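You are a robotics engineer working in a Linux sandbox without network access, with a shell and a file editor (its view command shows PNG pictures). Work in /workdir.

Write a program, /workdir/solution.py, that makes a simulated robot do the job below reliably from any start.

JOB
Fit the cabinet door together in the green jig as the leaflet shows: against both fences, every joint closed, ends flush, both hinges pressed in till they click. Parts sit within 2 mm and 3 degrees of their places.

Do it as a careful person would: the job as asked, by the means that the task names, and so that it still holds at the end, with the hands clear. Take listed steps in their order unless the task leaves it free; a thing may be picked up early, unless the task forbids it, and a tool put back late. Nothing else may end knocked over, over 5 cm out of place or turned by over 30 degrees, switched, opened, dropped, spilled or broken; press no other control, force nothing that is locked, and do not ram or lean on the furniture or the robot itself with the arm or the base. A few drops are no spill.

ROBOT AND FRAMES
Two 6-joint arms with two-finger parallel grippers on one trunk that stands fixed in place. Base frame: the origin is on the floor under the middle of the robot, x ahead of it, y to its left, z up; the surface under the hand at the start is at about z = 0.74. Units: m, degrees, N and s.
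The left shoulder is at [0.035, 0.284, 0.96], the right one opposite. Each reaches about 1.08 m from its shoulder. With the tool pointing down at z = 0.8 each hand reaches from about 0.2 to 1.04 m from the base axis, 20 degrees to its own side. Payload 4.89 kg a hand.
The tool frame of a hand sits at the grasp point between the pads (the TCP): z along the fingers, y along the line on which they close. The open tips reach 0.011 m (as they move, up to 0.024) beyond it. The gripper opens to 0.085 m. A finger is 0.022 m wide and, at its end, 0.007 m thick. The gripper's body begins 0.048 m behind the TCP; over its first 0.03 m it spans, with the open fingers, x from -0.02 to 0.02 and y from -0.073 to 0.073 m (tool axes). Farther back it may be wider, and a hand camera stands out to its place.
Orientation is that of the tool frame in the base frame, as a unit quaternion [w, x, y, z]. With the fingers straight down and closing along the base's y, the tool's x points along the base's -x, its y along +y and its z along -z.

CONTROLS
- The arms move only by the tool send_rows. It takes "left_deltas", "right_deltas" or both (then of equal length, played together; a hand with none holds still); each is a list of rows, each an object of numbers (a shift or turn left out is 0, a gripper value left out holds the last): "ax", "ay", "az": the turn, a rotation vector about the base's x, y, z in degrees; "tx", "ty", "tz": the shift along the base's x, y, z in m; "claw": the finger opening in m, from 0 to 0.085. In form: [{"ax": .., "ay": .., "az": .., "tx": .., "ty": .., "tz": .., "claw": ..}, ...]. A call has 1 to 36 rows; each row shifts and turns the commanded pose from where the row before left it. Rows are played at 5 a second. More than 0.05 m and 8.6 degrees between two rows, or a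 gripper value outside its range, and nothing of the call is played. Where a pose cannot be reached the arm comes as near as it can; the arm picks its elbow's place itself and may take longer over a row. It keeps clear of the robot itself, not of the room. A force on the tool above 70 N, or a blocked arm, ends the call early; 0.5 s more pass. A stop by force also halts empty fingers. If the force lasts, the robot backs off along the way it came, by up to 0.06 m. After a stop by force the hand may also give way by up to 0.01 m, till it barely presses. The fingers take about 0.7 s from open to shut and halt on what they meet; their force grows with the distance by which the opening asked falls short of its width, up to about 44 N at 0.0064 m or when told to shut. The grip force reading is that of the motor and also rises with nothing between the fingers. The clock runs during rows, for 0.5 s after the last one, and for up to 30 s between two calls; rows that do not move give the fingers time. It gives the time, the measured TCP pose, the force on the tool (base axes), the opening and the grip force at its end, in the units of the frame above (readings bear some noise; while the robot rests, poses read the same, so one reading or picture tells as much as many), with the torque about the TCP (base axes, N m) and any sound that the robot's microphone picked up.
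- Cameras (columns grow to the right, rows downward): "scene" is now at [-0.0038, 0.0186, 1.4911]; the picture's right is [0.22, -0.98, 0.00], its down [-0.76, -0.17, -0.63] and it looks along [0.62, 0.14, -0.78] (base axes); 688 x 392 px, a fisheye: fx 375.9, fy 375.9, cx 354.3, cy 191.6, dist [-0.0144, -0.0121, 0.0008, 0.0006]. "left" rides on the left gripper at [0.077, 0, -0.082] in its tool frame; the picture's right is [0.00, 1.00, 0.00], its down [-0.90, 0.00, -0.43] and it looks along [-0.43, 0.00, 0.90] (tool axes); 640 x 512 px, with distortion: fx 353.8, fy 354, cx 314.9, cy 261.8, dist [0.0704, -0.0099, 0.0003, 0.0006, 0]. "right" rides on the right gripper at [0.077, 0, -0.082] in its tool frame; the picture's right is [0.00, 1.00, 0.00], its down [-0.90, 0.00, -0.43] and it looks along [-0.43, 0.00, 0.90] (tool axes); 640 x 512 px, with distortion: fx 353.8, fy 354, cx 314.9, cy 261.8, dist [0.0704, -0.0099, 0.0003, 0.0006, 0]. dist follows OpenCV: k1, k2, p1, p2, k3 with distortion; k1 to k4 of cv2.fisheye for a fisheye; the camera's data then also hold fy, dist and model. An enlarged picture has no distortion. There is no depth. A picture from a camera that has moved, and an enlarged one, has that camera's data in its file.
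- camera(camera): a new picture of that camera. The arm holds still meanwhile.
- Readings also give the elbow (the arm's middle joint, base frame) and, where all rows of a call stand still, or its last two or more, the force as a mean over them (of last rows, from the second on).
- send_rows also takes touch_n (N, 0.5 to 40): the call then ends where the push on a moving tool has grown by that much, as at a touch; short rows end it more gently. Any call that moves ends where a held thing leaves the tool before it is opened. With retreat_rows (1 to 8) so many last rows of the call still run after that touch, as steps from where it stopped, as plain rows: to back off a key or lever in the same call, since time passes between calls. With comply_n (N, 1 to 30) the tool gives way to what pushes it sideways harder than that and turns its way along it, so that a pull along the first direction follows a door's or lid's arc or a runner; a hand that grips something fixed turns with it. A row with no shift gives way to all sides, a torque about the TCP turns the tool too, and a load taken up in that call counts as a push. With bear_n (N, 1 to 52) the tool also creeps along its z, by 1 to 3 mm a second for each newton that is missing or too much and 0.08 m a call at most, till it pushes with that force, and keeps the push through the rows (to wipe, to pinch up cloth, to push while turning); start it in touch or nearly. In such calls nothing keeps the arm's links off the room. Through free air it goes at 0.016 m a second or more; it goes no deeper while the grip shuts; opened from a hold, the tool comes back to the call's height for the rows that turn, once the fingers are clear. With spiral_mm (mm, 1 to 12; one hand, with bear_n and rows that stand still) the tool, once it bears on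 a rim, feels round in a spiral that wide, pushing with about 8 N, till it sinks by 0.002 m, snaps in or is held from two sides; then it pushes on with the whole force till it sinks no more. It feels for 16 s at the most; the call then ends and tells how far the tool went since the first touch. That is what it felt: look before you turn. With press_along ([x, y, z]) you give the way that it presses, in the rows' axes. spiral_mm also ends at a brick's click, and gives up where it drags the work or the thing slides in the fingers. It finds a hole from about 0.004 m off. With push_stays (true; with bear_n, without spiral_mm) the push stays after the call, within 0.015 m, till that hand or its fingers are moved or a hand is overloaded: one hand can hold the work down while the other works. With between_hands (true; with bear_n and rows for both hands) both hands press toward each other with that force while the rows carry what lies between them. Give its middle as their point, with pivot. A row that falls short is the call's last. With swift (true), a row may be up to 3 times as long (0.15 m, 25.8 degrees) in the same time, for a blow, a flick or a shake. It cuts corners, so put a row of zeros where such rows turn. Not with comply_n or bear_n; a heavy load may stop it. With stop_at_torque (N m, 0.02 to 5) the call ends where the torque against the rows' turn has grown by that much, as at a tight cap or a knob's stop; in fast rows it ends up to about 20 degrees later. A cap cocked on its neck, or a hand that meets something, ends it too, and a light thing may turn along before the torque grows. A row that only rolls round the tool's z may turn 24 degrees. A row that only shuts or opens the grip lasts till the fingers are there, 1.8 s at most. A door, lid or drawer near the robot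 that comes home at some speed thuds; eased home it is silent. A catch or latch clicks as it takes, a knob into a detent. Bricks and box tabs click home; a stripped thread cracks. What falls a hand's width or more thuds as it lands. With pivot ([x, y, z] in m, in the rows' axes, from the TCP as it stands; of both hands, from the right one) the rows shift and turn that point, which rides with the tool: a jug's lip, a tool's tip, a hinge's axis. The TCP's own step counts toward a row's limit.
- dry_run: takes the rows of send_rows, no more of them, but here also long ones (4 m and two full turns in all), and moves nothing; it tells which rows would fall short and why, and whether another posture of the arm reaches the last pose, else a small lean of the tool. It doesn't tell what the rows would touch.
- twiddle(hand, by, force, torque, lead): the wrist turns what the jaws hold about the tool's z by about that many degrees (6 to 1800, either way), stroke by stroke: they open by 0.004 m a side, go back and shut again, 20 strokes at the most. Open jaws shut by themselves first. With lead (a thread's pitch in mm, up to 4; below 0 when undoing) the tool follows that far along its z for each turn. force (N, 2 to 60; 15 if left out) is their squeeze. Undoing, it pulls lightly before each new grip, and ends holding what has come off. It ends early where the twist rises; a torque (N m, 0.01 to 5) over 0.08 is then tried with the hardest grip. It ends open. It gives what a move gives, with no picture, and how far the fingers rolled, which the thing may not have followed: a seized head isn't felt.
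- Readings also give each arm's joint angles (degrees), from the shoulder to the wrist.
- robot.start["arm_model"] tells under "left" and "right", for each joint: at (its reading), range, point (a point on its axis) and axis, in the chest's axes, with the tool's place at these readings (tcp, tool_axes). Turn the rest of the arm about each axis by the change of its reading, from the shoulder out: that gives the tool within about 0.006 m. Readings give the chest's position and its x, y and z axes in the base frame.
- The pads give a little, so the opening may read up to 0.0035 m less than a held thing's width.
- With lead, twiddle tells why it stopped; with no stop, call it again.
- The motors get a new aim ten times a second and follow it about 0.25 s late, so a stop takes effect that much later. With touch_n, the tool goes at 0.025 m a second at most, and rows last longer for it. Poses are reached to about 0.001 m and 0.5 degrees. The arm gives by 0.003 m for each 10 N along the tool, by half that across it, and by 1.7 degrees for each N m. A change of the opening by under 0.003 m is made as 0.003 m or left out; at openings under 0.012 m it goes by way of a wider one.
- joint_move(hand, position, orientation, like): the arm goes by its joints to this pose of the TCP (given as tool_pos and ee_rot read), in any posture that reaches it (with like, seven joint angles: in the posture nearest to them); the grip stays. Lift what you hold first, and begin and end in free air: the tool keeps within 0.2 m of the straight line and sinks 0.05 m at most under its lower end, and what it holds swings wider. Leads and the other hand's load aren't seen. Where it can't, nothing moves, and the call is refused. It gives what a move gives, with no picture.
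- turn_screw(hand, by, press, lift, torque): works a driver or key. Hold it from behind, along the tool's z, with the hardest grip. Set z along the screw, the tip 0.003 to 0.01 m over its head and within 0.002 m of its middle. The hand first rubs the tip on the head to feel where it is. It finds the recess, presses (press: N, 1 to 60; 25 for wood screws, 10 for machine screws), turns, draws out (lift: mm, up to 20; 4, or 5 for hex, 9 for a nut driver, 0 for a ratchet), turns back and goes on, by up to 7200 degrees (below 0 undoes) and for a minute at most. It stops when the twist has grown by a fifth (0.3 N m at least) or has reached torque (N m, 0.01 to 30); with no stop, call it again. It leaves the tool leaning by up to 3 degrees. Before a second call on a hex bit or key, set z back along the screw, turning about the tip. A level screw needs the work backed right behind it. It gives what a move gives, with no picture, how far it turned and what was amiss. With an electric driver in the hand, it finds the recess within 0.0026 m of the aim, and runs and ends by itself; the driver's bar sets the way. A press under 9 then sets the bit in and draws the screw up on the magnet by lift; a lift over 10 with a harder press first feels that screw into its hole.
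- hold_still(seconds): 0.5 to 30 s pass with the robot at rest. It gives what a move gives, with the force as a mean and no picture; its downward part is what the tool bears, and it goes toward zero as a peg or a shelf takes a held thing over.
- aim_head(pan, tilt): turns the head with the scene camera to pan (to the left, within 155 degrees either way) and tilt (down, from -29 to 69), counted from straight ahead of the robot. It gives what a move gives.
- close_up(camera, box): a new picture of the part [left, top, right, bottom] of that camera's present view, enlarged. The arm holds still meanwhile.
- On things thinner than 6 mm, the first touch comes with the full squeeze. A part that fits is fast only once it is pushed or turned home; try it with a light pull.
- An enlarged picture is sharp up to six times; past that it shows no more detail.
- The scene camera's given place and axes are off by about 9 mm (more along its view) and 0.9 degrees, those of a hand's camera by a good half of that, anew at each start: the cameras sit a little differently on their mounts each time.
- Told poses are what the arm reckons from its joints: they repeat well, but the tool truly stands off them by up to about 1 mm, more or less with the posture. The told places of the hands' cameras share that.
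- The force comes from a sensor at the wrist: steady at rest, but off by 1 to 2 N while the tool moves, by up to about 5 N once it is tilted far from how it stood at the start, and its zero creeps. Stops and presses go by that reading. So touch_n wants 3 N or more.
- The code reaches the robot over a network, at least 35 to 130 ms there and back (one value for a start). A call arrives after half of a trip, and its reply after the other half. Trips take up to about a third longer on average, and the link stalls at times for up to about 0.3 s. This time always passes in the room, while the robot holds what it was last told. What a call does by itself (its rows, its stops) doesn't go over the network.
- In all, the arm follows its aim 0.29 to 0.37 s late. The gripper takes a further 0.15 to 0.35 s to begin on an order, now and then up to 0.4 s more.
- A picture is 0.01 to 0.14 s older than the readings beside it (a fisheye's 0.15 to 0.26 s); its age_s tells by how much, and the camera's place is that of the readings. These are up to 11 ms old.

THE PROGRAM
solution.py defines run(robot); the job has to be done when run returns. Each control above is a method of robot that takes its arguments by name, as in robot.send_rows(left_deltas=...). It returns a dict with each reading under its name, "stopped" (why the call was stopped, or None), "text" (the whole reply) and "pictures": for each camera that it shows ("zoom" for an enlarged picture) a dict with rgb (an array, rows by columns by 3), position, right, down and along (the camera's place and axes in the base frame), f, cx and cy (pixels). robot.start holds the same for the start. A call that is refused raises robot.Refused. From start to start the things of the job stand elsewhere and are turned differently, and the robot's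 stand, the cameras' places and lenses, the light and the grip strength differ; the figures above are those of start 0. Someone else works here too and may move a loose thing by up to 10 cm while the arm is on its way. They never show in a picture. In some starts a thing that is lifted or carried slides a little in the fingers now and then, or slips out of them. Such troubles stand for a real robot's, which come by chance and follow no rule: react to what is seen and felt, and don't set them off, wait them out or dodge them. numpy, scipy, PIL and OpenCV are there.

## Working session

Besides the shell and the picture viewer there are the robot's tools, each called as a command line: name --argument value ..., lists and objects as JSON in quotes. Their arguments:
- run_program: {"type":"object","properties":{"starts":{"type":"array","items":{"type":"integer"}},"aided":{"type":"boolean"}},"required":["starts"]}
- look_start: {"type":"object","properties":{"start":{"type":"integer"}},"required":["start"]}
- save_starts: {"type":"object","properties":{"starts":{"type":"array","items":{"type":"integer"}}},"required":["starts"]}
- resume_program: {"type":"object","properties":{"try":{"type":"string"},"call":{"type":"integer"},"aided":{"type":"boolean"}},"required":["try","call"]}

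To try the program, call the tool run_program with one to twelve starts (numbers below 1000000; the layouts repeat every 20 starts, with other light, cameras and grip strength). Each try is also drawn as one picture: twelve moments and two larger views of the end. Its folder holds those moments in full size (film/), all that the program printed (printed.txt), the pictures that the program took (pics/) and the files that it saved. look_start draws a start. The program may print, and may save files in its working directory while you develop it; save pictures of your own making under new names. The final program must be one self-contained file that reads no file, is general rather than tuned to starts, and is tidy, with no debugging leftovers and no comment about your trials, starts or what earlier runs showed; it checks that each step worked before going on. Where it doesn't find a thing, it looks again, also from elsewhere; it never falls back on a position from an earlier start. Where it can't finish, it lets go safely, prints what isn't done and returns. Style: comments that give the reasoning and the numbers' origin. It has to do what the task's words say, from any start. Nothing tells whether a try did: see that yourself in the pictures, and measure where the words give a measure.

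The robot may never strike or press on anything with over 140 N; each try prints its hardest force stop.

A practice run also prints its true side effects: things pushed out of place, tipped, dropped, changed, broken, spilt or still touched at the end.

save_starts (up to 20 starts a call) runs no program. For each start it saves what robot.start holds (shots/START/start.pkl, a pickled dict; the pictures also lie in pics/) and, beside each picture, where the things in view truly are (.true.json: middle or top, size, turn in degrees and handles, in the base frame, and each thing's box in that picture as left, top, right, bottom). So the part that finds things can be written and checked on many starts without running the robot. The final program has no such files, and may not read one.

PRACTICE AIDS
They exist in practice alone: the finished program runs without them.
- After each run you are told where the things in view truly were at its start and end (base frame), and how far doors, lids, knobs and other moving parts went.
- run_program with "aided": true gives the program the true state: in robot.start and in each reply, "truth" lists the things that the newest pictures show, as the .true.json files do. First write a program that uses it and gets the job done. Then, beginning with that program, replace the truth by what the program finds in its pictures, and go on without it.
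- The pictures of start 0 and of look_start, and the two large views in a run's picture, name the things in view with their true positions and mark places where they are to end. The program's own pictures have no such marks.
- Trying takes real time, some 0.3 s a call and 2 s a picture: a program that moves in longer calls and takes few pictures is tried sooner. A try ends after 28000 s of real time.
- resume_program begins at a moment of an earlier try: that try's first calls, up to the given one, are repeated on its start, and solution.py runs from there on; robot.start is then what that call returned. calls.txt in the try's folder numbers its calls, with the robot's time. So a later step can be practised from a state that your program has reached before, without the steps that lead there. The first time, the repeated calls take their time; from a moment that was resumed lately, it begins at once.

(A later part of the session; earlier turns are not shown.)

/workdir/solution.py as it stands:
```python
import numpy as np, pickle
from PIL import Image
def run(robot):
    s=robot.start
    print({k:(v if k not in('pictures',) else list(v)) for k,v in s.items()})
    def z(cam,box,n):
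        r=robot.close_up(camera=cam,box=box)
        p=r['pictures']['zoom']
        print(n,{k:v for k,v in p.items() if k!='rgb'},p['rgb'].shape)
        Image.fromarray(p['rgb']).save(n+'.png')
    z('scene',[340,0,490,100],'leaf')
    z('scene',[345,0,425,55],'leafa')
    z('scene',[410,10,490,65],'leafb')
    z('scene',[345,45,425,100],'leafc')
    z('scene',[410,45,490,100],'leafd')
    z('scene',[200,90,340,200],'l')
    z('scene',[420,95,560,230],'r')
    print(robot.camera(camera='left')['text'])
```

View /tmp/a.png

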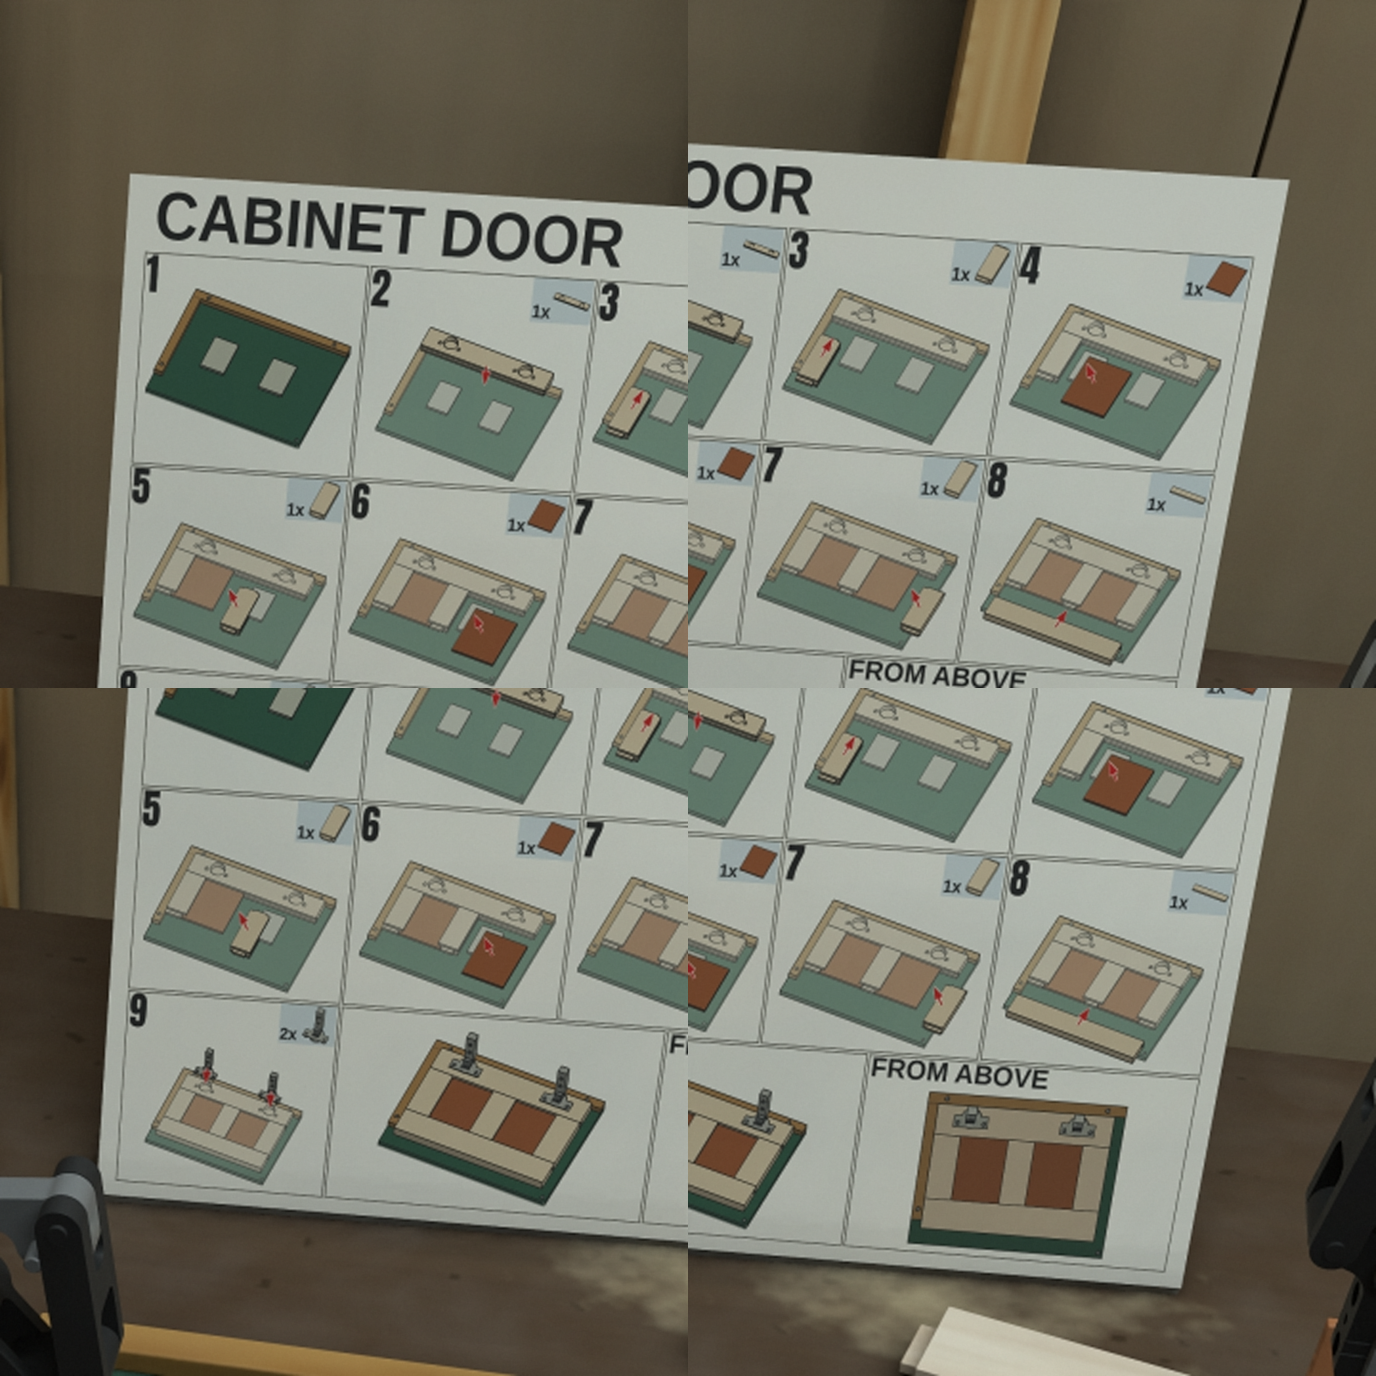

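View /tmp/b.png

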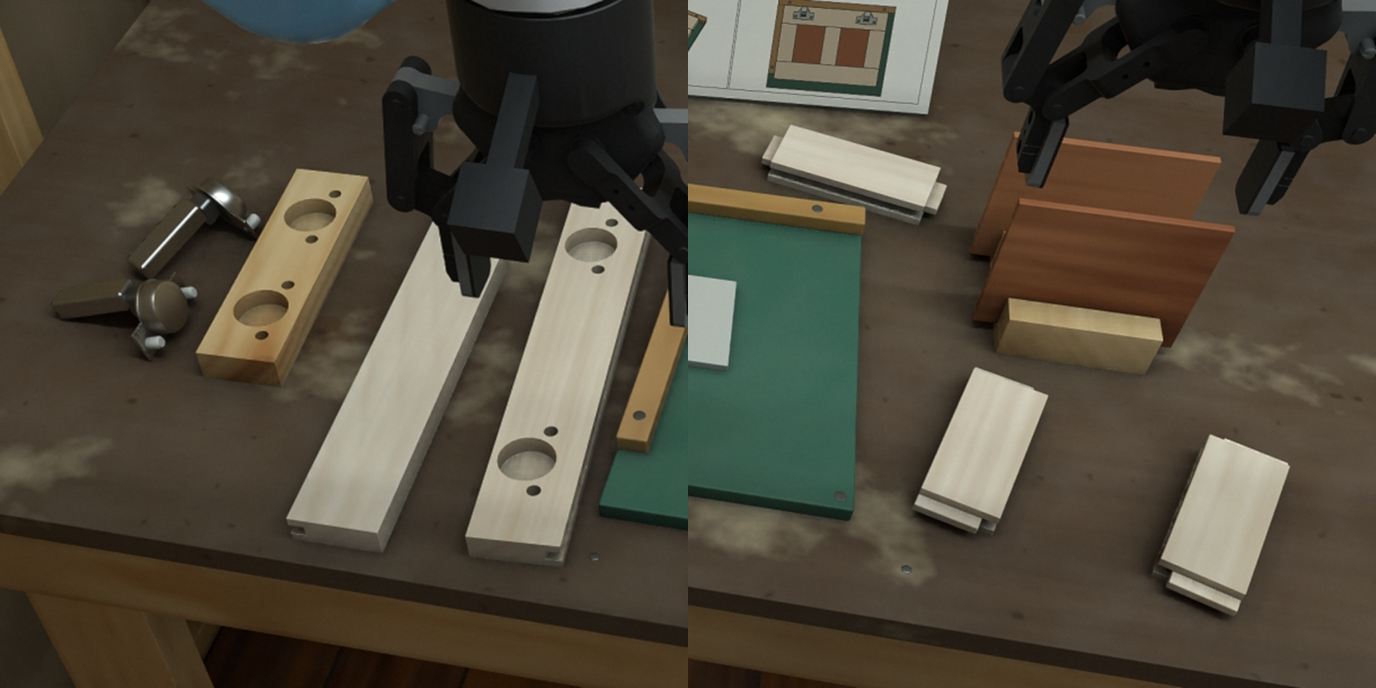

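```bash
cd /workdir; python3 - <<'E'
import json,pickle
for s in range(20):
    seen={}
    L=[]
    for c in ('scene','left','right'):
        for t in json.load(open(f'shots/{s}/pics/000_{c}.true.json'))['things']:
            k=(t['name'],tuple(t['centre']))
            if k not in seen: seen[k]=1;L.append(t)
    ab={'bored stile':'B','plain stile':'P','end rail':'e','middle rail':'m','panel holder':'PH','hinge holder':'HH','press-in hinge':'h'}
    print(s,' '.join(f"{ab.get(t['name'],t['name'])}({t['centre'][0]:.2f},{t['centre'][1]:.2f},{t['yaw']:.0f}"+(f",t{t['tilt']},z{t['centre'][2]}" if t['tilt'] else '')+")" for t in sorted(L,key=lambda t:t['name']) if t['name']!='door panel'))
    for t in L: seen.setdefault('s',set())
sz=set()
for s in range(20):
    for c in ('scene','left','right'):
        for t in json.load(open(f'shots/{s}/pics/000_{c}.true.json'))['things']:
            sz.add((t['name'],tuple(t['size']),t['tilt'],tuple(t['foot_top_z'])))
for x in sorted(sz):print(x)
from PIL import Image
for k in range(2):
  W=Image.new('RGB',(688*2,300*5))
  for i in range(10):
    d=pickle.load(open(f'shots/{k*10+i}/start.pkl','rb'))
    W.paste(Image.fromarray(d['pictures']['scene']['rgb']).crop((0,0,688,300)),((i%2)*688,(i//2)*300))
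    print(k*10+i,d['left_tool_pos'],d['right_tool_pos'],d['head pan, tilt'],d['chest position'],d['chest axes'][0])
  W.save(f'/tmp/m{k}.png')
E
```

```text
0 B(0.75,0.28,4) e(0.70,-0.22,-108) e(0.67,-0.36,69) m(0.96,-0.13,166) PH(0.86,-0.28,-90) P(0.74,0.38,0) h(0.73,0.59,179,t110,z0.749) h(0.81,0.57,-118,t110,z0.749)
1 B(0.72,0.34,0) e(0.67,-0.26,-85) e(0.63,-0.35,98) HH(0.72,0.53,2) m(0.64,-0.16,-77) PH(0.84,-0.24,-55) P(0.74,0.44,3) h(0.61,0.59,150,t110,z0.749) h(0.79,0.64,143,t110,z0.749)
2 B(0.74,0.39,1) e(0.67,-0.20,-87) e(0.71,-0.38,-98) m(0.67,-0.10,99) PH(0.85,-0.19,-56) P(0.77,0.50,-2) h(0.72,0.66,-89,t110,z0.749) h(0.89,0.64,-73,t92,z0.759)
3 B(0.82,0.26,-177) e(0.51,-0.52,76) e(0.59,-0.36,160) HH(0.62,0.43,0) m(0.51,-0.24,-98) PH(0.77,-0.32,-115) P(0.64,0.35,-1) h(0.57,0.51,-25,t110,z0.749) h(0.69,0.53,-155,t110,z0.749)
4 B(0.65,0.39,-4) e(0.56,-0.14,-128) e(0.63,-0.35,-133) HH(0.56,0.62,11) m(0.51,-0.35,-1) PH(0.71,-0.14,-95) P(0.67,0.50,1) h(0.50,0.64,-33,t92,z0.759) h(0.68,0.64,-5,t110,z0.749)
5 B(0.73,0.29,-2) e(0.61,-0.27,-90) e(0.62,-0.45,-102) HH(0.73,0.48,-1) m(0.62,-0.18,72) PH(0.79,-0.24,-122) P(0.80,0.40,1) h(0.73,0.55,-3,t110,z0.749) h(0.85,0.53,34,t110,z0.749)
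6 B(0.76,0.24,-3) e(0.65,-0.31,-89) e(0.59,-0.45,25) m(0.64,-0.23,-93) P(0.82,0.34,2) h(0.72,0.51,-84,t110,z0.749) h(0.81,0.56,-133,t110,z0.749)
7 B(0.71,0.29,-1) e(0.62,-0.31,-89) e(0.70,-0.47,-92) m(0.61,-0.22,-75) PH(0.83,-0.27,-69) P(0.82,0.40,7) h(0.78,0.64,-150,t110,z0.749) h(0.88,0.57,45,t110,z0.749)
8 B(0.84,0.36,175) e(0.68,-0.30,3) e(0.91,-0.35,88) HH(0.79,0.54,-3) m(0.75,-0.15,-92) P(0.82,0.45,2) h(0.68,0.58,26,t92,z0.759) h(0.90,0.65,137,t110,z0.749)
9 B(0.84,0.33,1) e(0.80,-0.22,-21) e(0.71,-0.38,-17) HH(0.82,0.53,0) m(0.64,-0.12,4) PH(0.97,-0.24,-85) P(0.87,0.44,1) h(0.70,0.51,23,t109,z0.749) h(0.84,0.61,62,t110,z0.749)
10 B(0.74,0.38,-2) e(0.96,-0.19,137) e(0.64,-0.37,55) HH(0.74,0.58,0) leaflet(1.07,0.14,-95) m(0.63,-0.20,156) P(0.80,0.49,-173) h(0.76,0.62,-40,t92,z0.759)
11 B(0.91,0.03,-88) e(0.81,-0.46,97) e(0.60,-0.46,-40) m(0.66,-0.18,-94) PH(0.76,-0.29,-72) P(0.75,0.32,167) h(0.73,0.63,105,t110,z0.749) h(0.81,0.59,-169,t110,z0.749)
12 B(0.75,0.30,-173) e(0.64,-0.27,115) e(0.72,-0.48,29) HH(0.72,0.48,0) m(0.64,-0.17,89) PH(0.82,-0.24,-102) P(0.73,0.40,0) h(0.68,0.56,77,t110,z0.749) h(0.78,0.56,-9,t110,z0.749)
13 B(0.78,0.21,-6) e(0.68,-0.40,-102) e(0.78,-0.53,67) m(0.69,-0.29,-101) PH(0.88,-0.38,-114) P(0.80,0.30,2) h(0.72,0.47,125,t110,z0.749) h(0.87,0.52,40,t110,z0.749)
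14 B(0.70,0.33,-8) e(0.62,-0.28,76) e(0.77,-0.42,44) HH(0.74,0.53,-17) m(0.61,-0.19,-98) PH(0.86,-0.23,-72) P(0.74,0.43,-1) h(0.69,0.55,-17) h(0.85,0.55,-52,t92,z0.759)
15 B(0.65,0.28,-2) e(0.57,-0.28,-81) e(0.61,-0.42,160) HH(0.67,0.48,0) m(0.57,-0.19,-94) PH(0.76,-0.27,-77) P(0.65,0.39,5) h(0.59,0.52,7,t92,z0.759) h(0.72,0.56,-73,t110,z0.749)
16 B(0.75,0.31,-9) e(0.60,-0.21,-112) e(0.62,-0.41,-117) HH(0.82,0.51,3) leaflet(1.05,0.11,-91) m(0.87,-0.41,109) PH(0.80,-0.24,-112) P(0.70,0.41,1) h(0.82,0.59,-110,t110,z0.749) h(0.95,0.50,9,t110,z0.749)
17 B(0.73,0.30,2) e(0.65,-0.41,9) e(1.00,-0.22,-28) HH(0.64,0.48,4) m(0.62,-0.18,-94) PH(0.79,-0.27,-64) P(0.74,0.39,0) h(0.73,0.60,-148,t110,z0.749) h(0.69,0.48,4)
18 B(0.66,0.20,-180) e(0.62,-0.43,73) e(0.56,-0.56,-2) m(0.67,-0.32,-88) PH(0.86,-0.35,-96) P(0.72,0.28,2) h(0.62,0.46,3,t110,z0.749) h(0.86,0.42,-146,t110,z0.749)
19 B(0.77,0.39,1) e(0.74,-0.19,-110) e(0.78,-0.36,-133) HH(0.77,0.58,0) m(0.69,-0.10,-92) P(0.78,0.49,6) h(0.68,0.62,32,t92,z0.759) h(0.81,0.67,-69,t110,z0.749)
('bored stile', (0.33, 0.056, 0.019), 0, (0.74, 0.759))
('door panel', (0.106, 0.134, 0.006), 90, (0.748, 0.854))
('end rail', (0.05, 0.136, 0.019), 0, (0.74, 0.759))
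('hinge holder', (0.19, 0.052, 0.022), 0, (0.74, 0.762))
('leaflet', (0.42, 0.193, 0.265), 0, (0.74, 1.005))
('middle rail', (0.05, 0.136, 0.019), 0, (0.74, 0.759))
('panel holder', (0.1, 0.12, 0.034), 0, (0.74, 0.774))
('plain stile', (0.33, 0.056, 0.019), 0, (0.74, 0.759))
('press-in hinge', (0.064, 0.04, 0.083), 0, (0.751, 0.834))
('press-in hinge', (0.064, 0.04, 0.083), 92, (0.737, 0.78))
('press-in hinge', (0.064, 0.04, 0.083), 92, (0.737, 0.781))
('press-in hinge', (0.064, 0.04, 0.083), 109, (0.717, 0.782))
('press-in hinge', (0.064, 0.04, 0.083), 110, (0.717, 0.782))
0 [0.5248, 0.1978, 1.0218] [0.5862, -0.1936, 1.0654] [12.8, 50.8] [-0.0001, 0.0, 0.96] [1.0, -0.0002, 0.0]
1 [0.5394, 0.2864, 1.0549] [0.5079, -0.237, 1.0553] [5.5, 43.3] [-0.0001, 0.0001, 0.9599] [1.0, -0.0002, 0.0]
2 [0.5498, 0.343, 1.0568] [0.6279, -0.1989, 1.0607] [16.7, 53.6] [0.0001, 0.0001, 0.9598] [1.0, -0.0002, 0.0]
3 [0.6668, 0.2473, 1.0357] [0.6867, -0.3856, 0.9986] [0.3, 47.9] [0.0, -0.0001, 0.9598] [1.0, -0.0002, 0.0]
4 [0.5758, 0.3922, 1.0368] [0.5457, -0.1282, 1.0256] [11.5, 49.9] [0.0002, -0.0, 0.9602] [1.0, -0.0002, 0.0]
5 [0.6141, 0.2851, 1.0426] [0.6185, -0.2332, 1.0401] [5.9, 60.0] [0.0002, -0.0, 0.96] [1.0, -0.0002, 0.0]
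6 [0.5357, 0.1653, 1.0698] [0.6003, -0.3106, 1.0869] [5.4, 48.7] [0.0, 0.0001, 0.96] [1.0, -0.0002, 0.0]
7 [0.5565, 0.2124, 1.0793] [0.6044, -0.2246, 1.0284] [-1.3, 45.5] [-0.0, -0.0002, 0.96] [1.0, -0.0002, 0.0]
8 [0.6637, 0.2973, 1.0871] [0.512, -0.2279, 1.0723] [13.5, 60.5] [0.0001, 0.0002, 0.9601] [1.0, -0.0002, 0.0]
9 [0.6176, 0.2723, 1.0198] [0.6696, -0.2127, 1.0118] [0.2, 42.5] [0.0001, -0.0001, 0.9601] [1.0, -0.0002, 0.0]
10 [0.7328, 0.3382, 0.9907] [0.4088, -0.5794, 1.051] [20.9, 33.9] [-0.0, -0.0001, 0.9598] [1.0, -0.0002, 0.0]
11 [0.5206, 0.2077, 1.047] [0.5961, -0.4122, 1.0788] [8.6, 54.4] [-0.0, 0.0, 0.96] [1.0, 0.0, 0.0]
12 [0.7087, 0.3183, 1.022] [0.5205, -0.2069, 0.9965] [-0.2, 24.1] [-0.0001, 0.0001, 0.9598] [1.0, -0.0002, 0.0]
13 [0.5482, 0.1167, 1.0654] [0.5977, -0.4308, 1.0667] [0.3, 42.2] [0.0, -0.0, 0.96] [1.0, 0.0, 0.0]
14 [0.5928, 0.3193, 0.9848] [0.6277, -0.2811, 1.0549] [4.8, 45.2] [0.0, 0.0, 0.96] [1.0, -0.0002, 0.0]
15 [0.5027, 0.2477, 1.0303] [0.6051, -0.2163, 1.0648] [-6.0, 28.7] [0.0001, -0.0001, 0.96] [1.0, -0.0002, 0.0]
16 [0.6862, 0.2855, 0.993] [0.5304, -0.1813, 1.0472] [-18.5, 58.2] [0.0001, -0.0, 0.9598] [1.0, -0.0002, 0.0]
17 [0.5773, 0.2039, 1.0074] [0.4966, -0.2595, 1.0908] [-10.3, 53.4] [0.0001, -0.0001, 0.9598] [1.0, -0.0002, 0.0]
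18 [0.5549, 0.0782, 1.0815] [0.611, -0.4171, 1.0771] [-9.1, 47.0] [0.0001, 0.0001, 0.9599] [1.0, 0.0, 0.0]
19 [0.6428, 0.2857, 1.0156] [0.5185, -0.2119, 0.9999] [5.7, 41.8] [0.0001, 0.0, 0.9599] [1.0, -0.0002, 0.0]
```

View /tmp/m0.png

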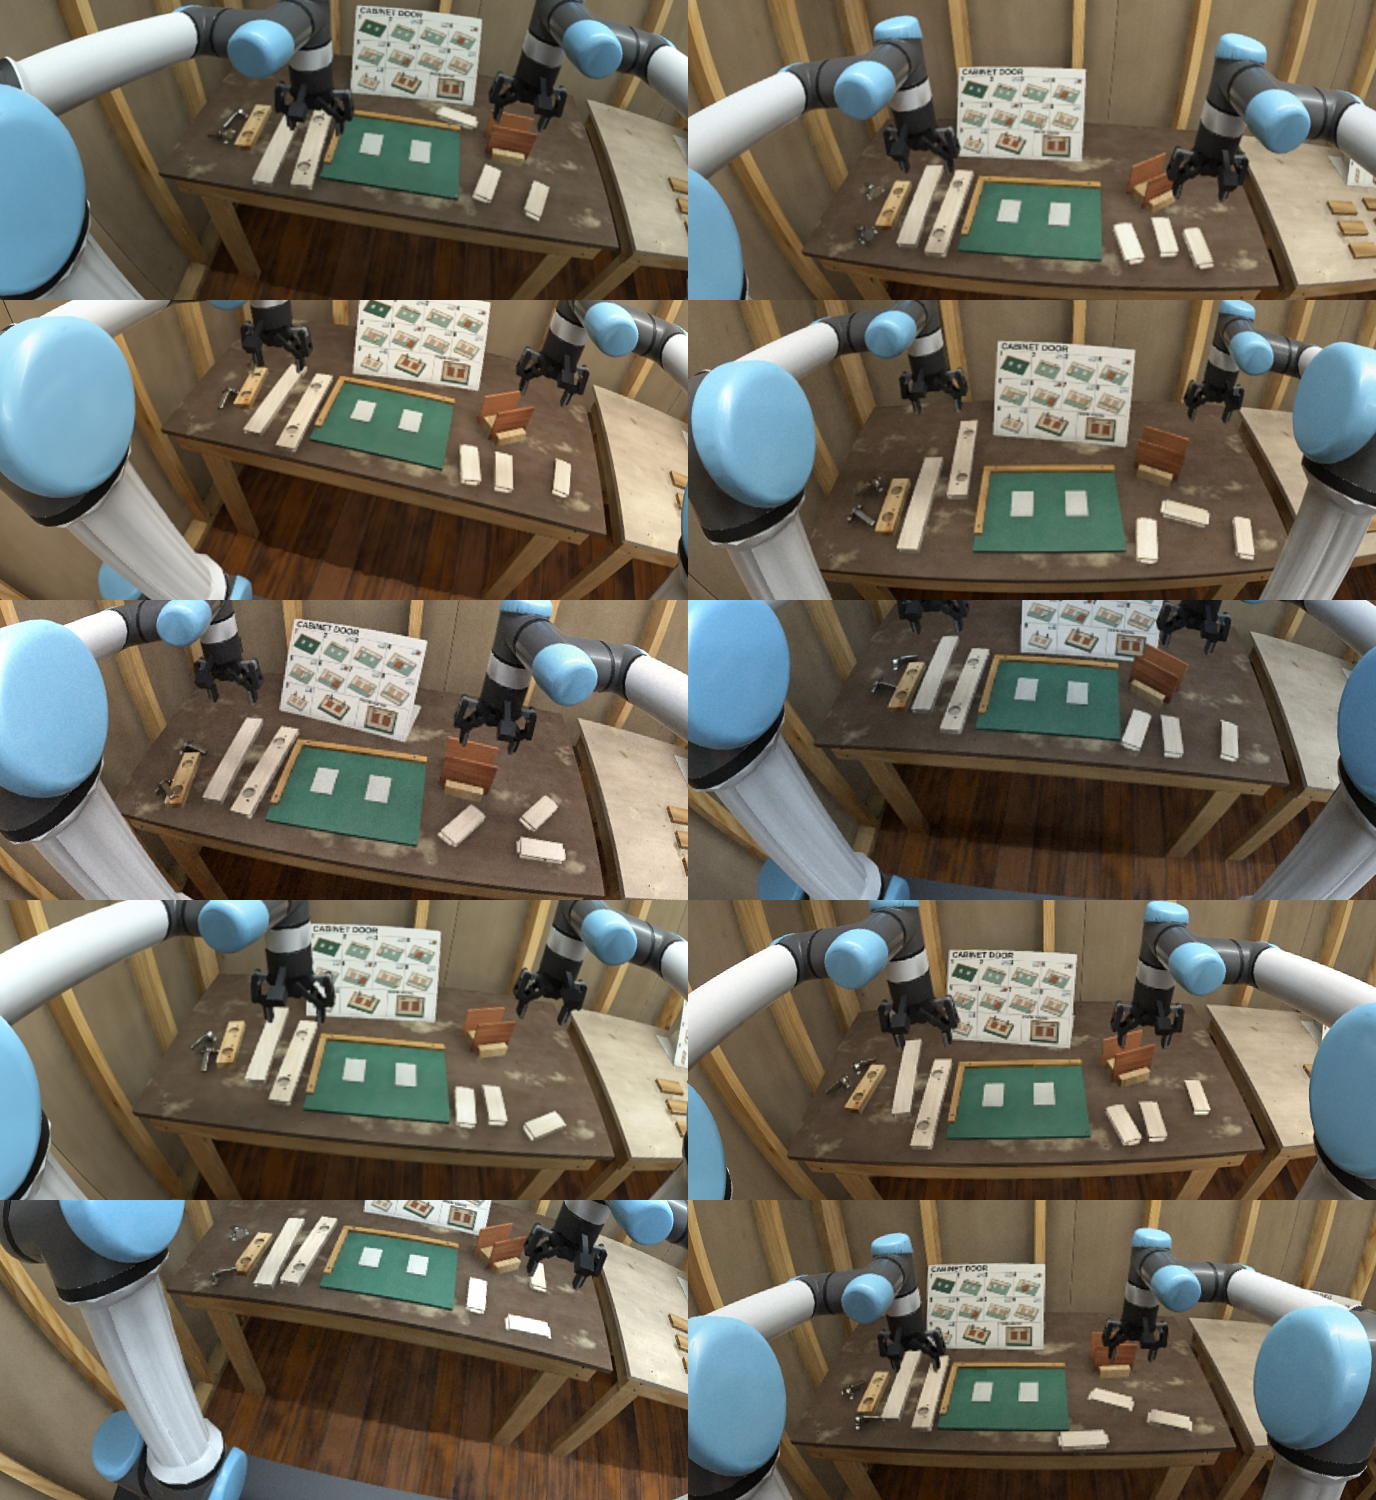

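View /tmp/m1.png

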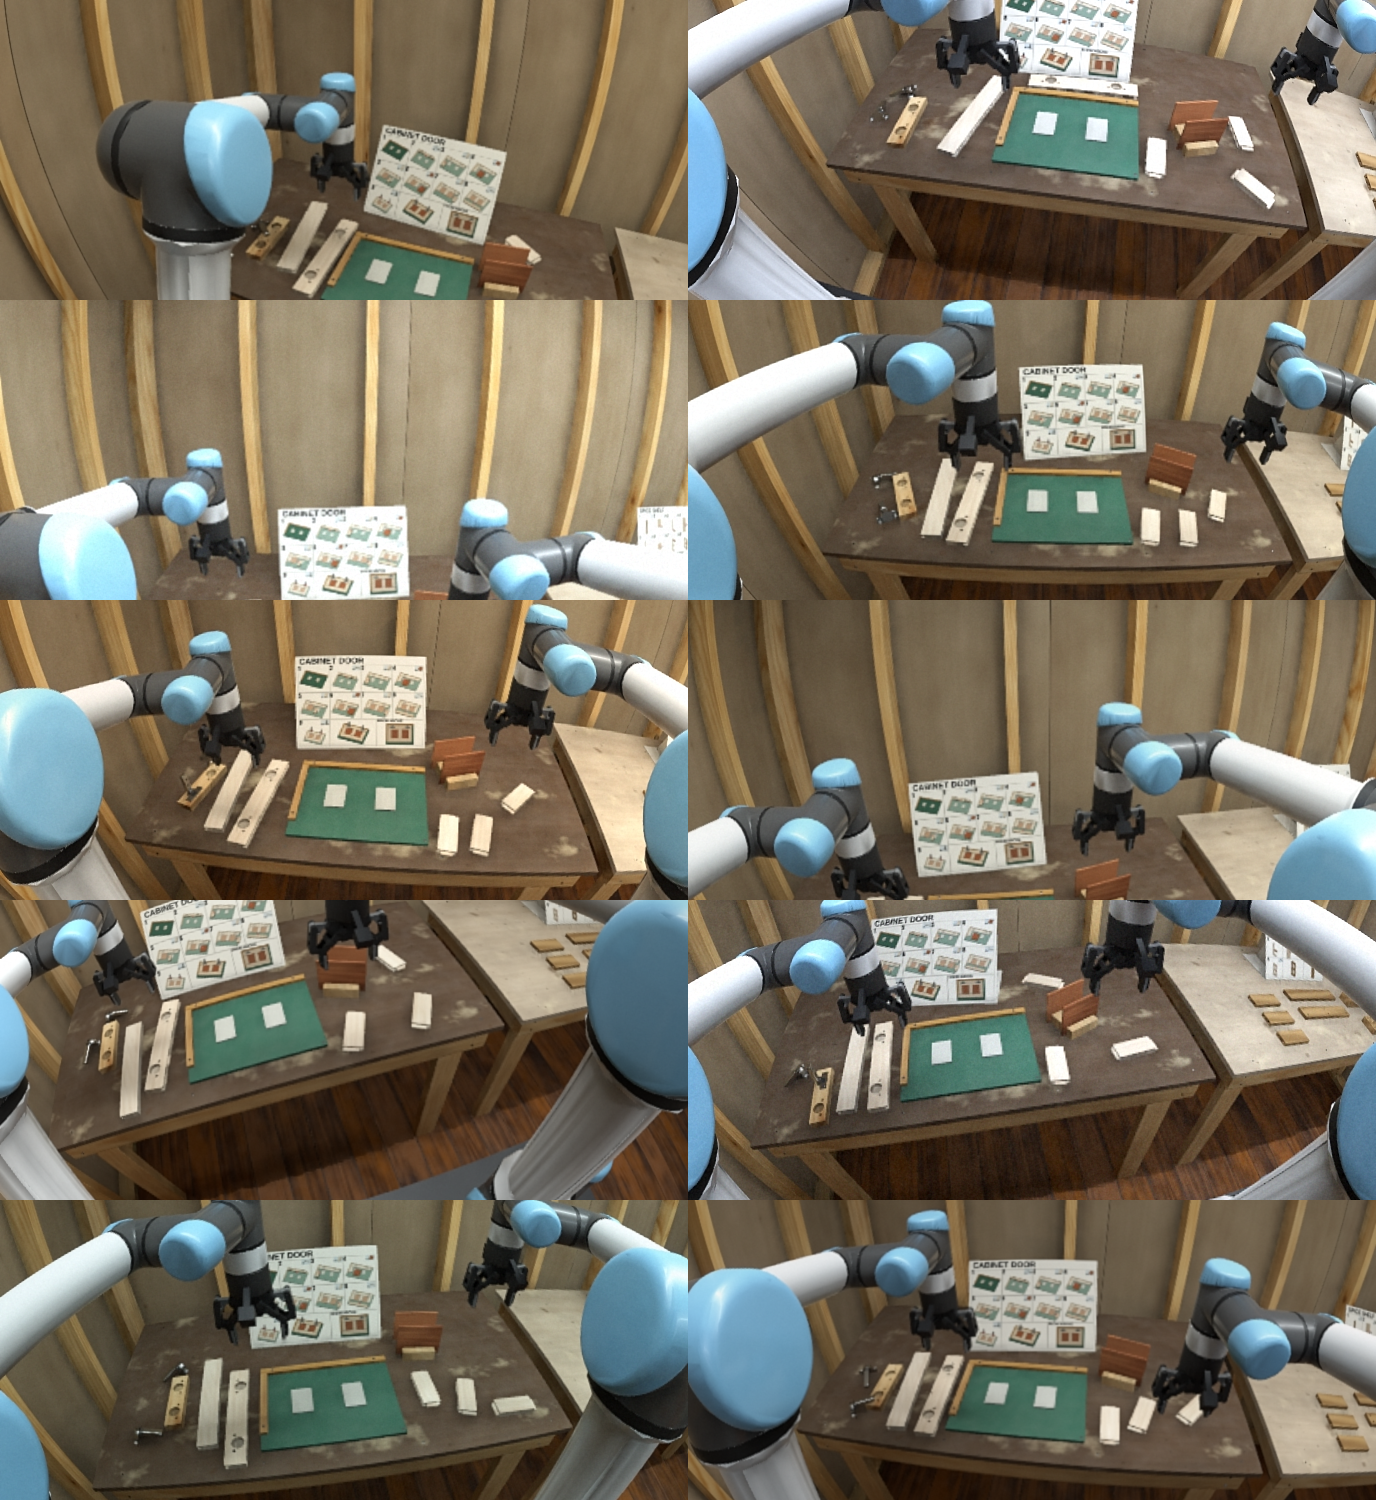

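```bash
mkdir -p /workdir/dev && cd /workdir/dev && cat > xlib.py <<'E'
import numpy as np, pickle, time, cv2
from scipy.spatial.transform import Rotation as Rot
from PIL import Image
def rz(d): return Rot.from_euler('z',d,degrees=True).as_matrix()
def ry(d): return Rot.from_euler('y',d,degrees=True).as_matrix()
def rx(d): return Rot.from_euler('x',d,degrees=True).as_matrix()
DOWN=np.diag([-1.,1,-1])
def down(yaw=0,pitch=0): return rz(yaw)@ry(-pitch)@DOWN
class X:
    def __init__(s,robot):
        s.r=robot; s.last=robot.start; s.n=0; s.shots=[]
    def pose(s,h,r=None):
        r=r or s.last
        w,x,y,z=r[h+'_ee_rot']
        return np.array(r[h+'_tool_pos']),Rot.from_quat([x,y,z,w]).as_matrix()
    def go(s,h,p,R=None,claw=None,step=0.04,astep=8,**kw):
        p0,R0=s.pose(h); R=R0 if R is None else R
        d=np.array(p)-p0; a=Rot.from_matrix(R@R0.T).as_rotvec(degrees=True)
        n=int(max(1,np.ceil(np.linalg.norm(d)/step),np.ceil(np.linalg.norm(a)/astep)))
        row=dict(tx=d[0]/n,ty=d[1]/n,tz=d[2]/n,ax=a[0]/n,ay=a[1]/n,az=a[2]/n)
        row={k:float(v) for k,v in row.items()}
        if claw is not None: row['claw']=claw
        while n>0:
            s.last=s.r.send_rows(**{h+'_deltas':[row]*min(n,36)},**kw); n-=36
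            if s.last['stopped']: print('STOP',s.last['stopped']); break
        return s.last
    def claw(s,h,w):
        s.last=s.r.send_rows(**{h+'_deltas':[{'claw':w},{},{}]}); return s.last
    def aim(s,h,target,yaw,pitch,dist):
        R=down(yaw,pitch)
        c=np.array(target)-dist*(R@np.array([-0.43,0,0.903]))
        return s.go(h,c-R@np.array([0.077,0,-0.082]),R)
    def shot(s,h,name,box=None):
        s.last=s.r.hold_still(seconds=0.5)
        r=s.r.camera(camera=h) if box is None else s.r.close_up(camera=h,box=box)
        p=dict(r['pictures'][h if box is None else 'zoom'])
        p['state']={k:v for k,v in s.last.items() if k not in('pictures','text')}; p['hand']=h; p['truth']=r.get('truth'); p['box']=box
        pickle.dump(p,open(name+'.pkl','wb')); 
        return p
E
cat > e1.py <<'E'
def run(robot):
    import os,sys; print(os.getcwd(),os.path.exists('/workdir/dev'),sys.version,cv2.__version__,np.__version__,os.cpu_count())
    x=X(robot)
    t=time.time()
    r=x.aim('left',[0.733,0.586,0.755],0,0,0.22); print(r['text'],list(r),list(r['pictures']),time.time()-t)
    i=0
    for yaw,pitch in [(0,-25),(0,20),(60,20),(120,10),(60,0),(-20,0),(-60,20),(-110,10)]:
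        x.aim('left',[0.77,0.58,0.755],yaw,pitch,0.24); print(x.last['left_joint angles'],time.time()-t)
        x.shot('left',f'h{i}',[160,96,480,416]); i+=1
    x.shot('left','hfull')
    x.go('left',[0.6,0.3,1.0],down(0))
    i=0
    for yaw,pitch in [(0,-10),(-70,0),(-20,20),(60,-10)]:
        x.aim('left',[0.76,0.05,0.755],yaw,pitch,0.33)
        x.shot('left',f'jl{i}'); x.shot('left',f'jlz{i}',[64,0,576,512]); i+=1
    x.go('left',[0.6,0.4,1.0],down(0))
    i=0
    for yaw,pitch in [(0,-10),(70,0),(20,20),(-60,-10)]:
        x.aim('right',[0.76,0.05,0.755],yaw,pitch,0.33)
        x.shot('right',f'jr{i}'); x.shot('right',f'jrz{i}',[64,0,576,512]); i+=1
    print(time.time()-t)
E
cat xlib.py e1.py > ../solution.py
```

```text
(no output)
```

run_program --starts '[0]' --aided true

```text
start 0: the program ran to its end; ended at 78 s after 69 calls; force stops 0; side effects: none; picture: runs/003_start0/film.png
truly, at the start (base frame, m): bored stile middle [0.751, 0.284, 0.749], turned 4.0 degrees; plain stile middle [0.742, 0.381, 0.749], turned 0.0 degrees; end rail middle [0.7, -0.216, 0.749], turned -108.0 degrees; middle rail middle [0.964, -0.128, 0.749], turned 166.0 degrees; end rail middle [0.671, -0.361, 0.749], turned 69.0 degrees; door panel middle [0.825, -0.28, 0.801], turned 0.0 degrees; door panel middle [0.895, -0.28, 0.801], turned 0.0 degrees; press-in hinge middle [0.733, 0.586, 0.749], turned 179.0 degrees; press-in hinge middle [0.813, 0.574, 0.749], turned -118.0 degrees; panel holder middle [0.86, -0.28, 0.757], turned -90.0 degrees
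truly, at the end (base frame, m): bored stile middle [0.751, 0.284, 0.749], turned 4.0 degrees; plain stile middle [0.742, 0.381, 0.749], turned 0.0 degrees; end rail middle [0.7, -0.216, 0.749], turned -108.0 degrees; middle rail middle [0.964, -0.128, 0.749], turned 166.0 degrees; door panel middle [0.825, -0.28, 0.801], turned 0.0 degrees; door panel middle [0.895, -0.28, 0.801], turned 0.0 degrees; press-in hinge middle [0.733, 0.586, 0.749], turned 179.0 degrees; press-in hinge middle [0.813, 0.574, 0.749], turned -118.0 degrees; hinge holder middle [0.79, 0.49, 0.751], turned 2.0 degrees; leaflet middle [1.137, 0.031, 0.873], turned -86.0 degrees; panel holder middle [0.86, -0.28, 0.757], turned -90.0 degrees
/workdir/runs/003_start0 True 3.13.15 (main, Aug  5 2026, 12:25:43) [GCC 15.3.0] 4.12.0 2.3.5 2
clock: 3.1
left_tool_pos: [0.7157, 0.5863, 0.8719]
left_ee_rot: [-0.001, 0.0, 1.0, -0.001]
left_contact_force: [0.2, 0.1, 0.1]
left_ft_torque: [-0.03, 0.01, 0.0]
left_grip_width: 0.0852
left_gripper_force: 0.0
left_joint angles: [-25.7, 32.6, 0.0, 88.8, 121.2, 89.9, -25.7]
left_elbow: [0.2689, 0.5128, 1.3179]
right_tool_pos: [0.5861, -0.1937, 1.0655]
right_ee_rot: [0.0, 0.0, 1.0, 0.0]
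right_contact_force: [-0.2, -0.1, 0.1]
right_ft_torque: [0.0, -0.02, 0.0]
right_grip_width: 0.0852
right_gripper_force: 0.0
right_joint angles: [9.8, 9.7, 0.0, 90.8, 100.5, 90.0, 9.8]
right_elbow: [0.129, -0.401, 1.3789]
left joints allow a turn about the tool's z of: [150.0, -200.0]
chest position: [-0.0001, 0.0, 0.96]
chest axes: [[1.0, 0.0, 0.0], [0.0, 1.0, 0.0001], [0.0, -0.0001, 1.0]]
head pan, tilt: [12.8, 50.8] ['stopped', 'text', 'clock', 'left_tool_pos', 'left_ee_rot', 'left_contact_force', 'left_ft_torque', 'left_grip_width', 'left_gripper_force', 'left_joint angles', 'left_elbow', 'right_tool_pos', 'right_ee_rot', 'right_contact_force', 'right_ft_torque', 'right_grip_width', 'right_gripper_force', 'right_joint angles', 'right_elbow', "left joints allow a turn about the tool's z of", 'chest position', 'chest axes', 'head pan, tilt', 'truth', 'pictures'] [] 2.1509296894073486
[-19.6, 59.6, 0.0, 34.5, 70.5, 98.2, -17.9] 3.9468228816986084
[-29.4, 26.0, 0.0, 108.1, 151.7, 80.3, -27.8] 7.6718590259552
[-14.6, 31.1, 0.0, 98.2, 143.6, 104.2, 43.7] 11.149885416030884
[-16.4, 42.0, 0.0, 70.4, 110.1, 99.5, 103.9] 14.074961423873901
[-22.1, 35.3, 0.0, 81.2, 116.7, 89.7, 38.0] 17.39760661125183
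[-24.7, 34.9, 0.0, 81.9, 117.1, 90.0, -45.0] 20.92867398262024
[-35.9, 35.7, 0.0, 85.2, 119.0, 70.2, -96.5] 24.468026399612427
[-28.2, 45.2, 0.0, 63.4, 100.5, 83.5, -138.7] 27.56819462776184
81.78272104263306
```

```bash
cd /workdir/dev && cat > mont.py <<'E'
import sys,pickle,numpy as np
from PIL import Image,ImageDraw
def load(f):
    return Image.fromarray(pickle.load(open(f,'rb'))['rgb']) if f.endswith('.pkl') else Image.open(f).convert('RGB')
def mont(ims,cols,w,out='/tmp/a.png',names=None):
    ims=[Image.fromarray(i) if isinstance(i,np.ndarray) else i for i in ims]
    ims=[i.resize((w,int(i.height*w/i.width)),Image.LANCZOS) for i in ims]
    h=max(i.height for i in ims); rows=-(-len(ims)//cols)
    W=Image.new('RGB',(w*cols,h*rows))
    for k,i in enumerate(ims):
        if names: ImageDraw.Draw(i).text((3,3),names[k],fill=(255,255,0))
        W.paste(i,((k%cols)*w,(k//cols)*h))
    W.save(out)
if __name__=='__main__':
    fs=sys.argv[3:]
    mont([load(f) for f in fs],int(sys.argv[1]),int(sys.argv[2]),names=[f.split('/')[-1] for f in fs])
E
python3 mont.py 3 480 ../runs/003_start0/h?.pkl ../runs/003_start0/hfull.pkl; python3 -c "
import pickle
for n in ('h0','hfull','jlz0'):
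  p=pickle.load(open(f'../runs/003_start0/{n}.pkl','rb')); print({k:v for k,v in p.items() if k not in('rgb','state','truth')},p['rgb'].shape,p['state']['left_tool_pos'],p['state']['left_ee_rot'])
"
```

```text
{'position': array([0.768 , 0.5791, 0.9958]), 'right': array([ 4.e-04,  1.e+00, -4.e-04]), 'down': array([ 9.999e-01, -4.000e-04,  1.170e-02]), 'along': array([ 1.170e-02, -4.000e-04, -9.999e-01]), 'f': 574.0, 'cx': 312.1, 'cy': 265.0, 'age_s': 0.117, 'hand': 'left', 'box': [160, 96, 480, 416]} (512, 640, 3) [0.803, 0.5794, 0.8883] [-0.215, 0.0, 0.977, 0.001]
{'position': array([0.8187, 0.7107, 0.9501]), 'right': array([ 0.9402, -0.3406, -0.0068]), 'down': array([-0.272 , -0.7626,  0.5869]), 'along': array([-0.2051, -0.5499, -0.8097]), 'f': 353.8, 'cx': 314.9, 'cy': 261.8, 'fy': 354.0, 'dist': array([ 0.0704, -0.0099,  0.0003,  0.0006,  0.    ]), 'model': 'radial', 'age_s': 0.135, 'hand': 'left', 'box': None} (512, 640, 3) [0.787, 0.6264, 0.8827] [0.049, 0.815, 0.572, -0.077]
{'position': array([0.6719, 0.0503, 1.074 ]), 'right': array([ 2.0e-04,  1.0e+00, -7.4e-03]), 'down': array([0.9636, 0.0017, 0.2671]), 'along': array([ 0.2671, -0.0072, -0.9636]), 'f': 365.4, 'cx': 315.3, 'cy': 261.5, 'age_s': 0.123, 'hand': 'left', 'box': [64, 0, 576, 512]} (512, 640, 3) [0.7331, 0.0502, 0.9792] [-0.087, 0.001, 0.996, -0.002]
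```

View /tmp/a.png

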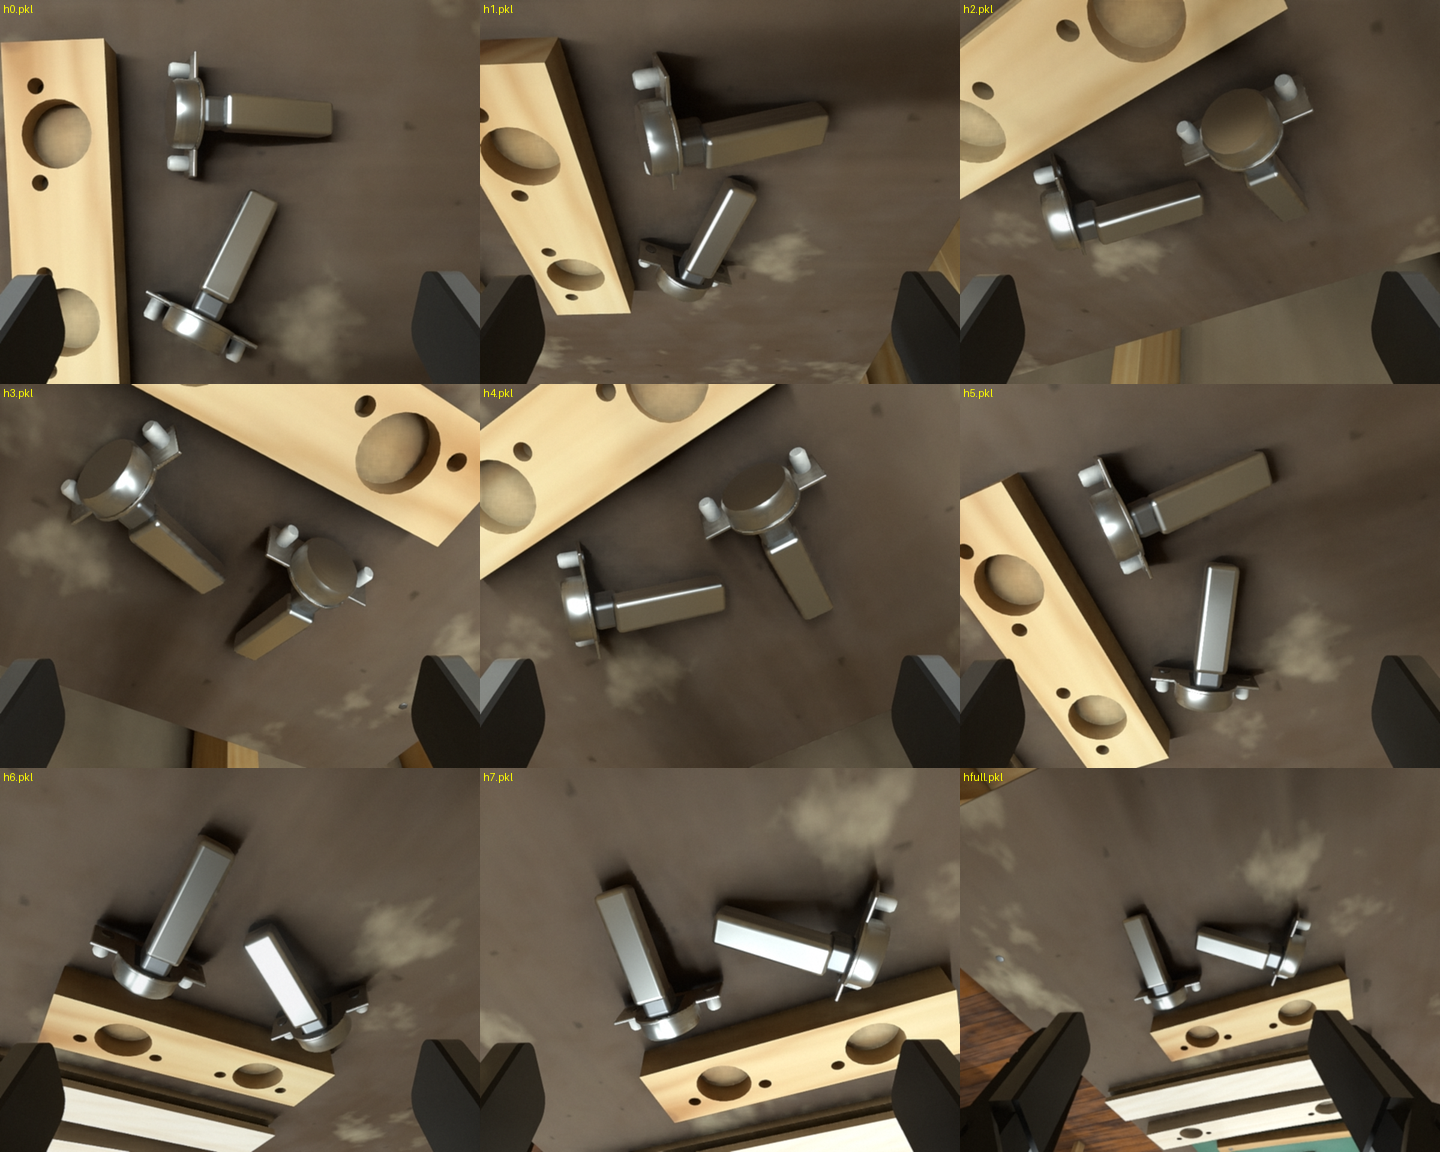

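```bash
cd /workdir/dev && python3 mont.py 3 480 ../runs/003_start0/jl?.pkl ../runs/003_start0/jr?.pkl ../runs/003_start0/jrz0.pkl
```

```text
(no output)
```

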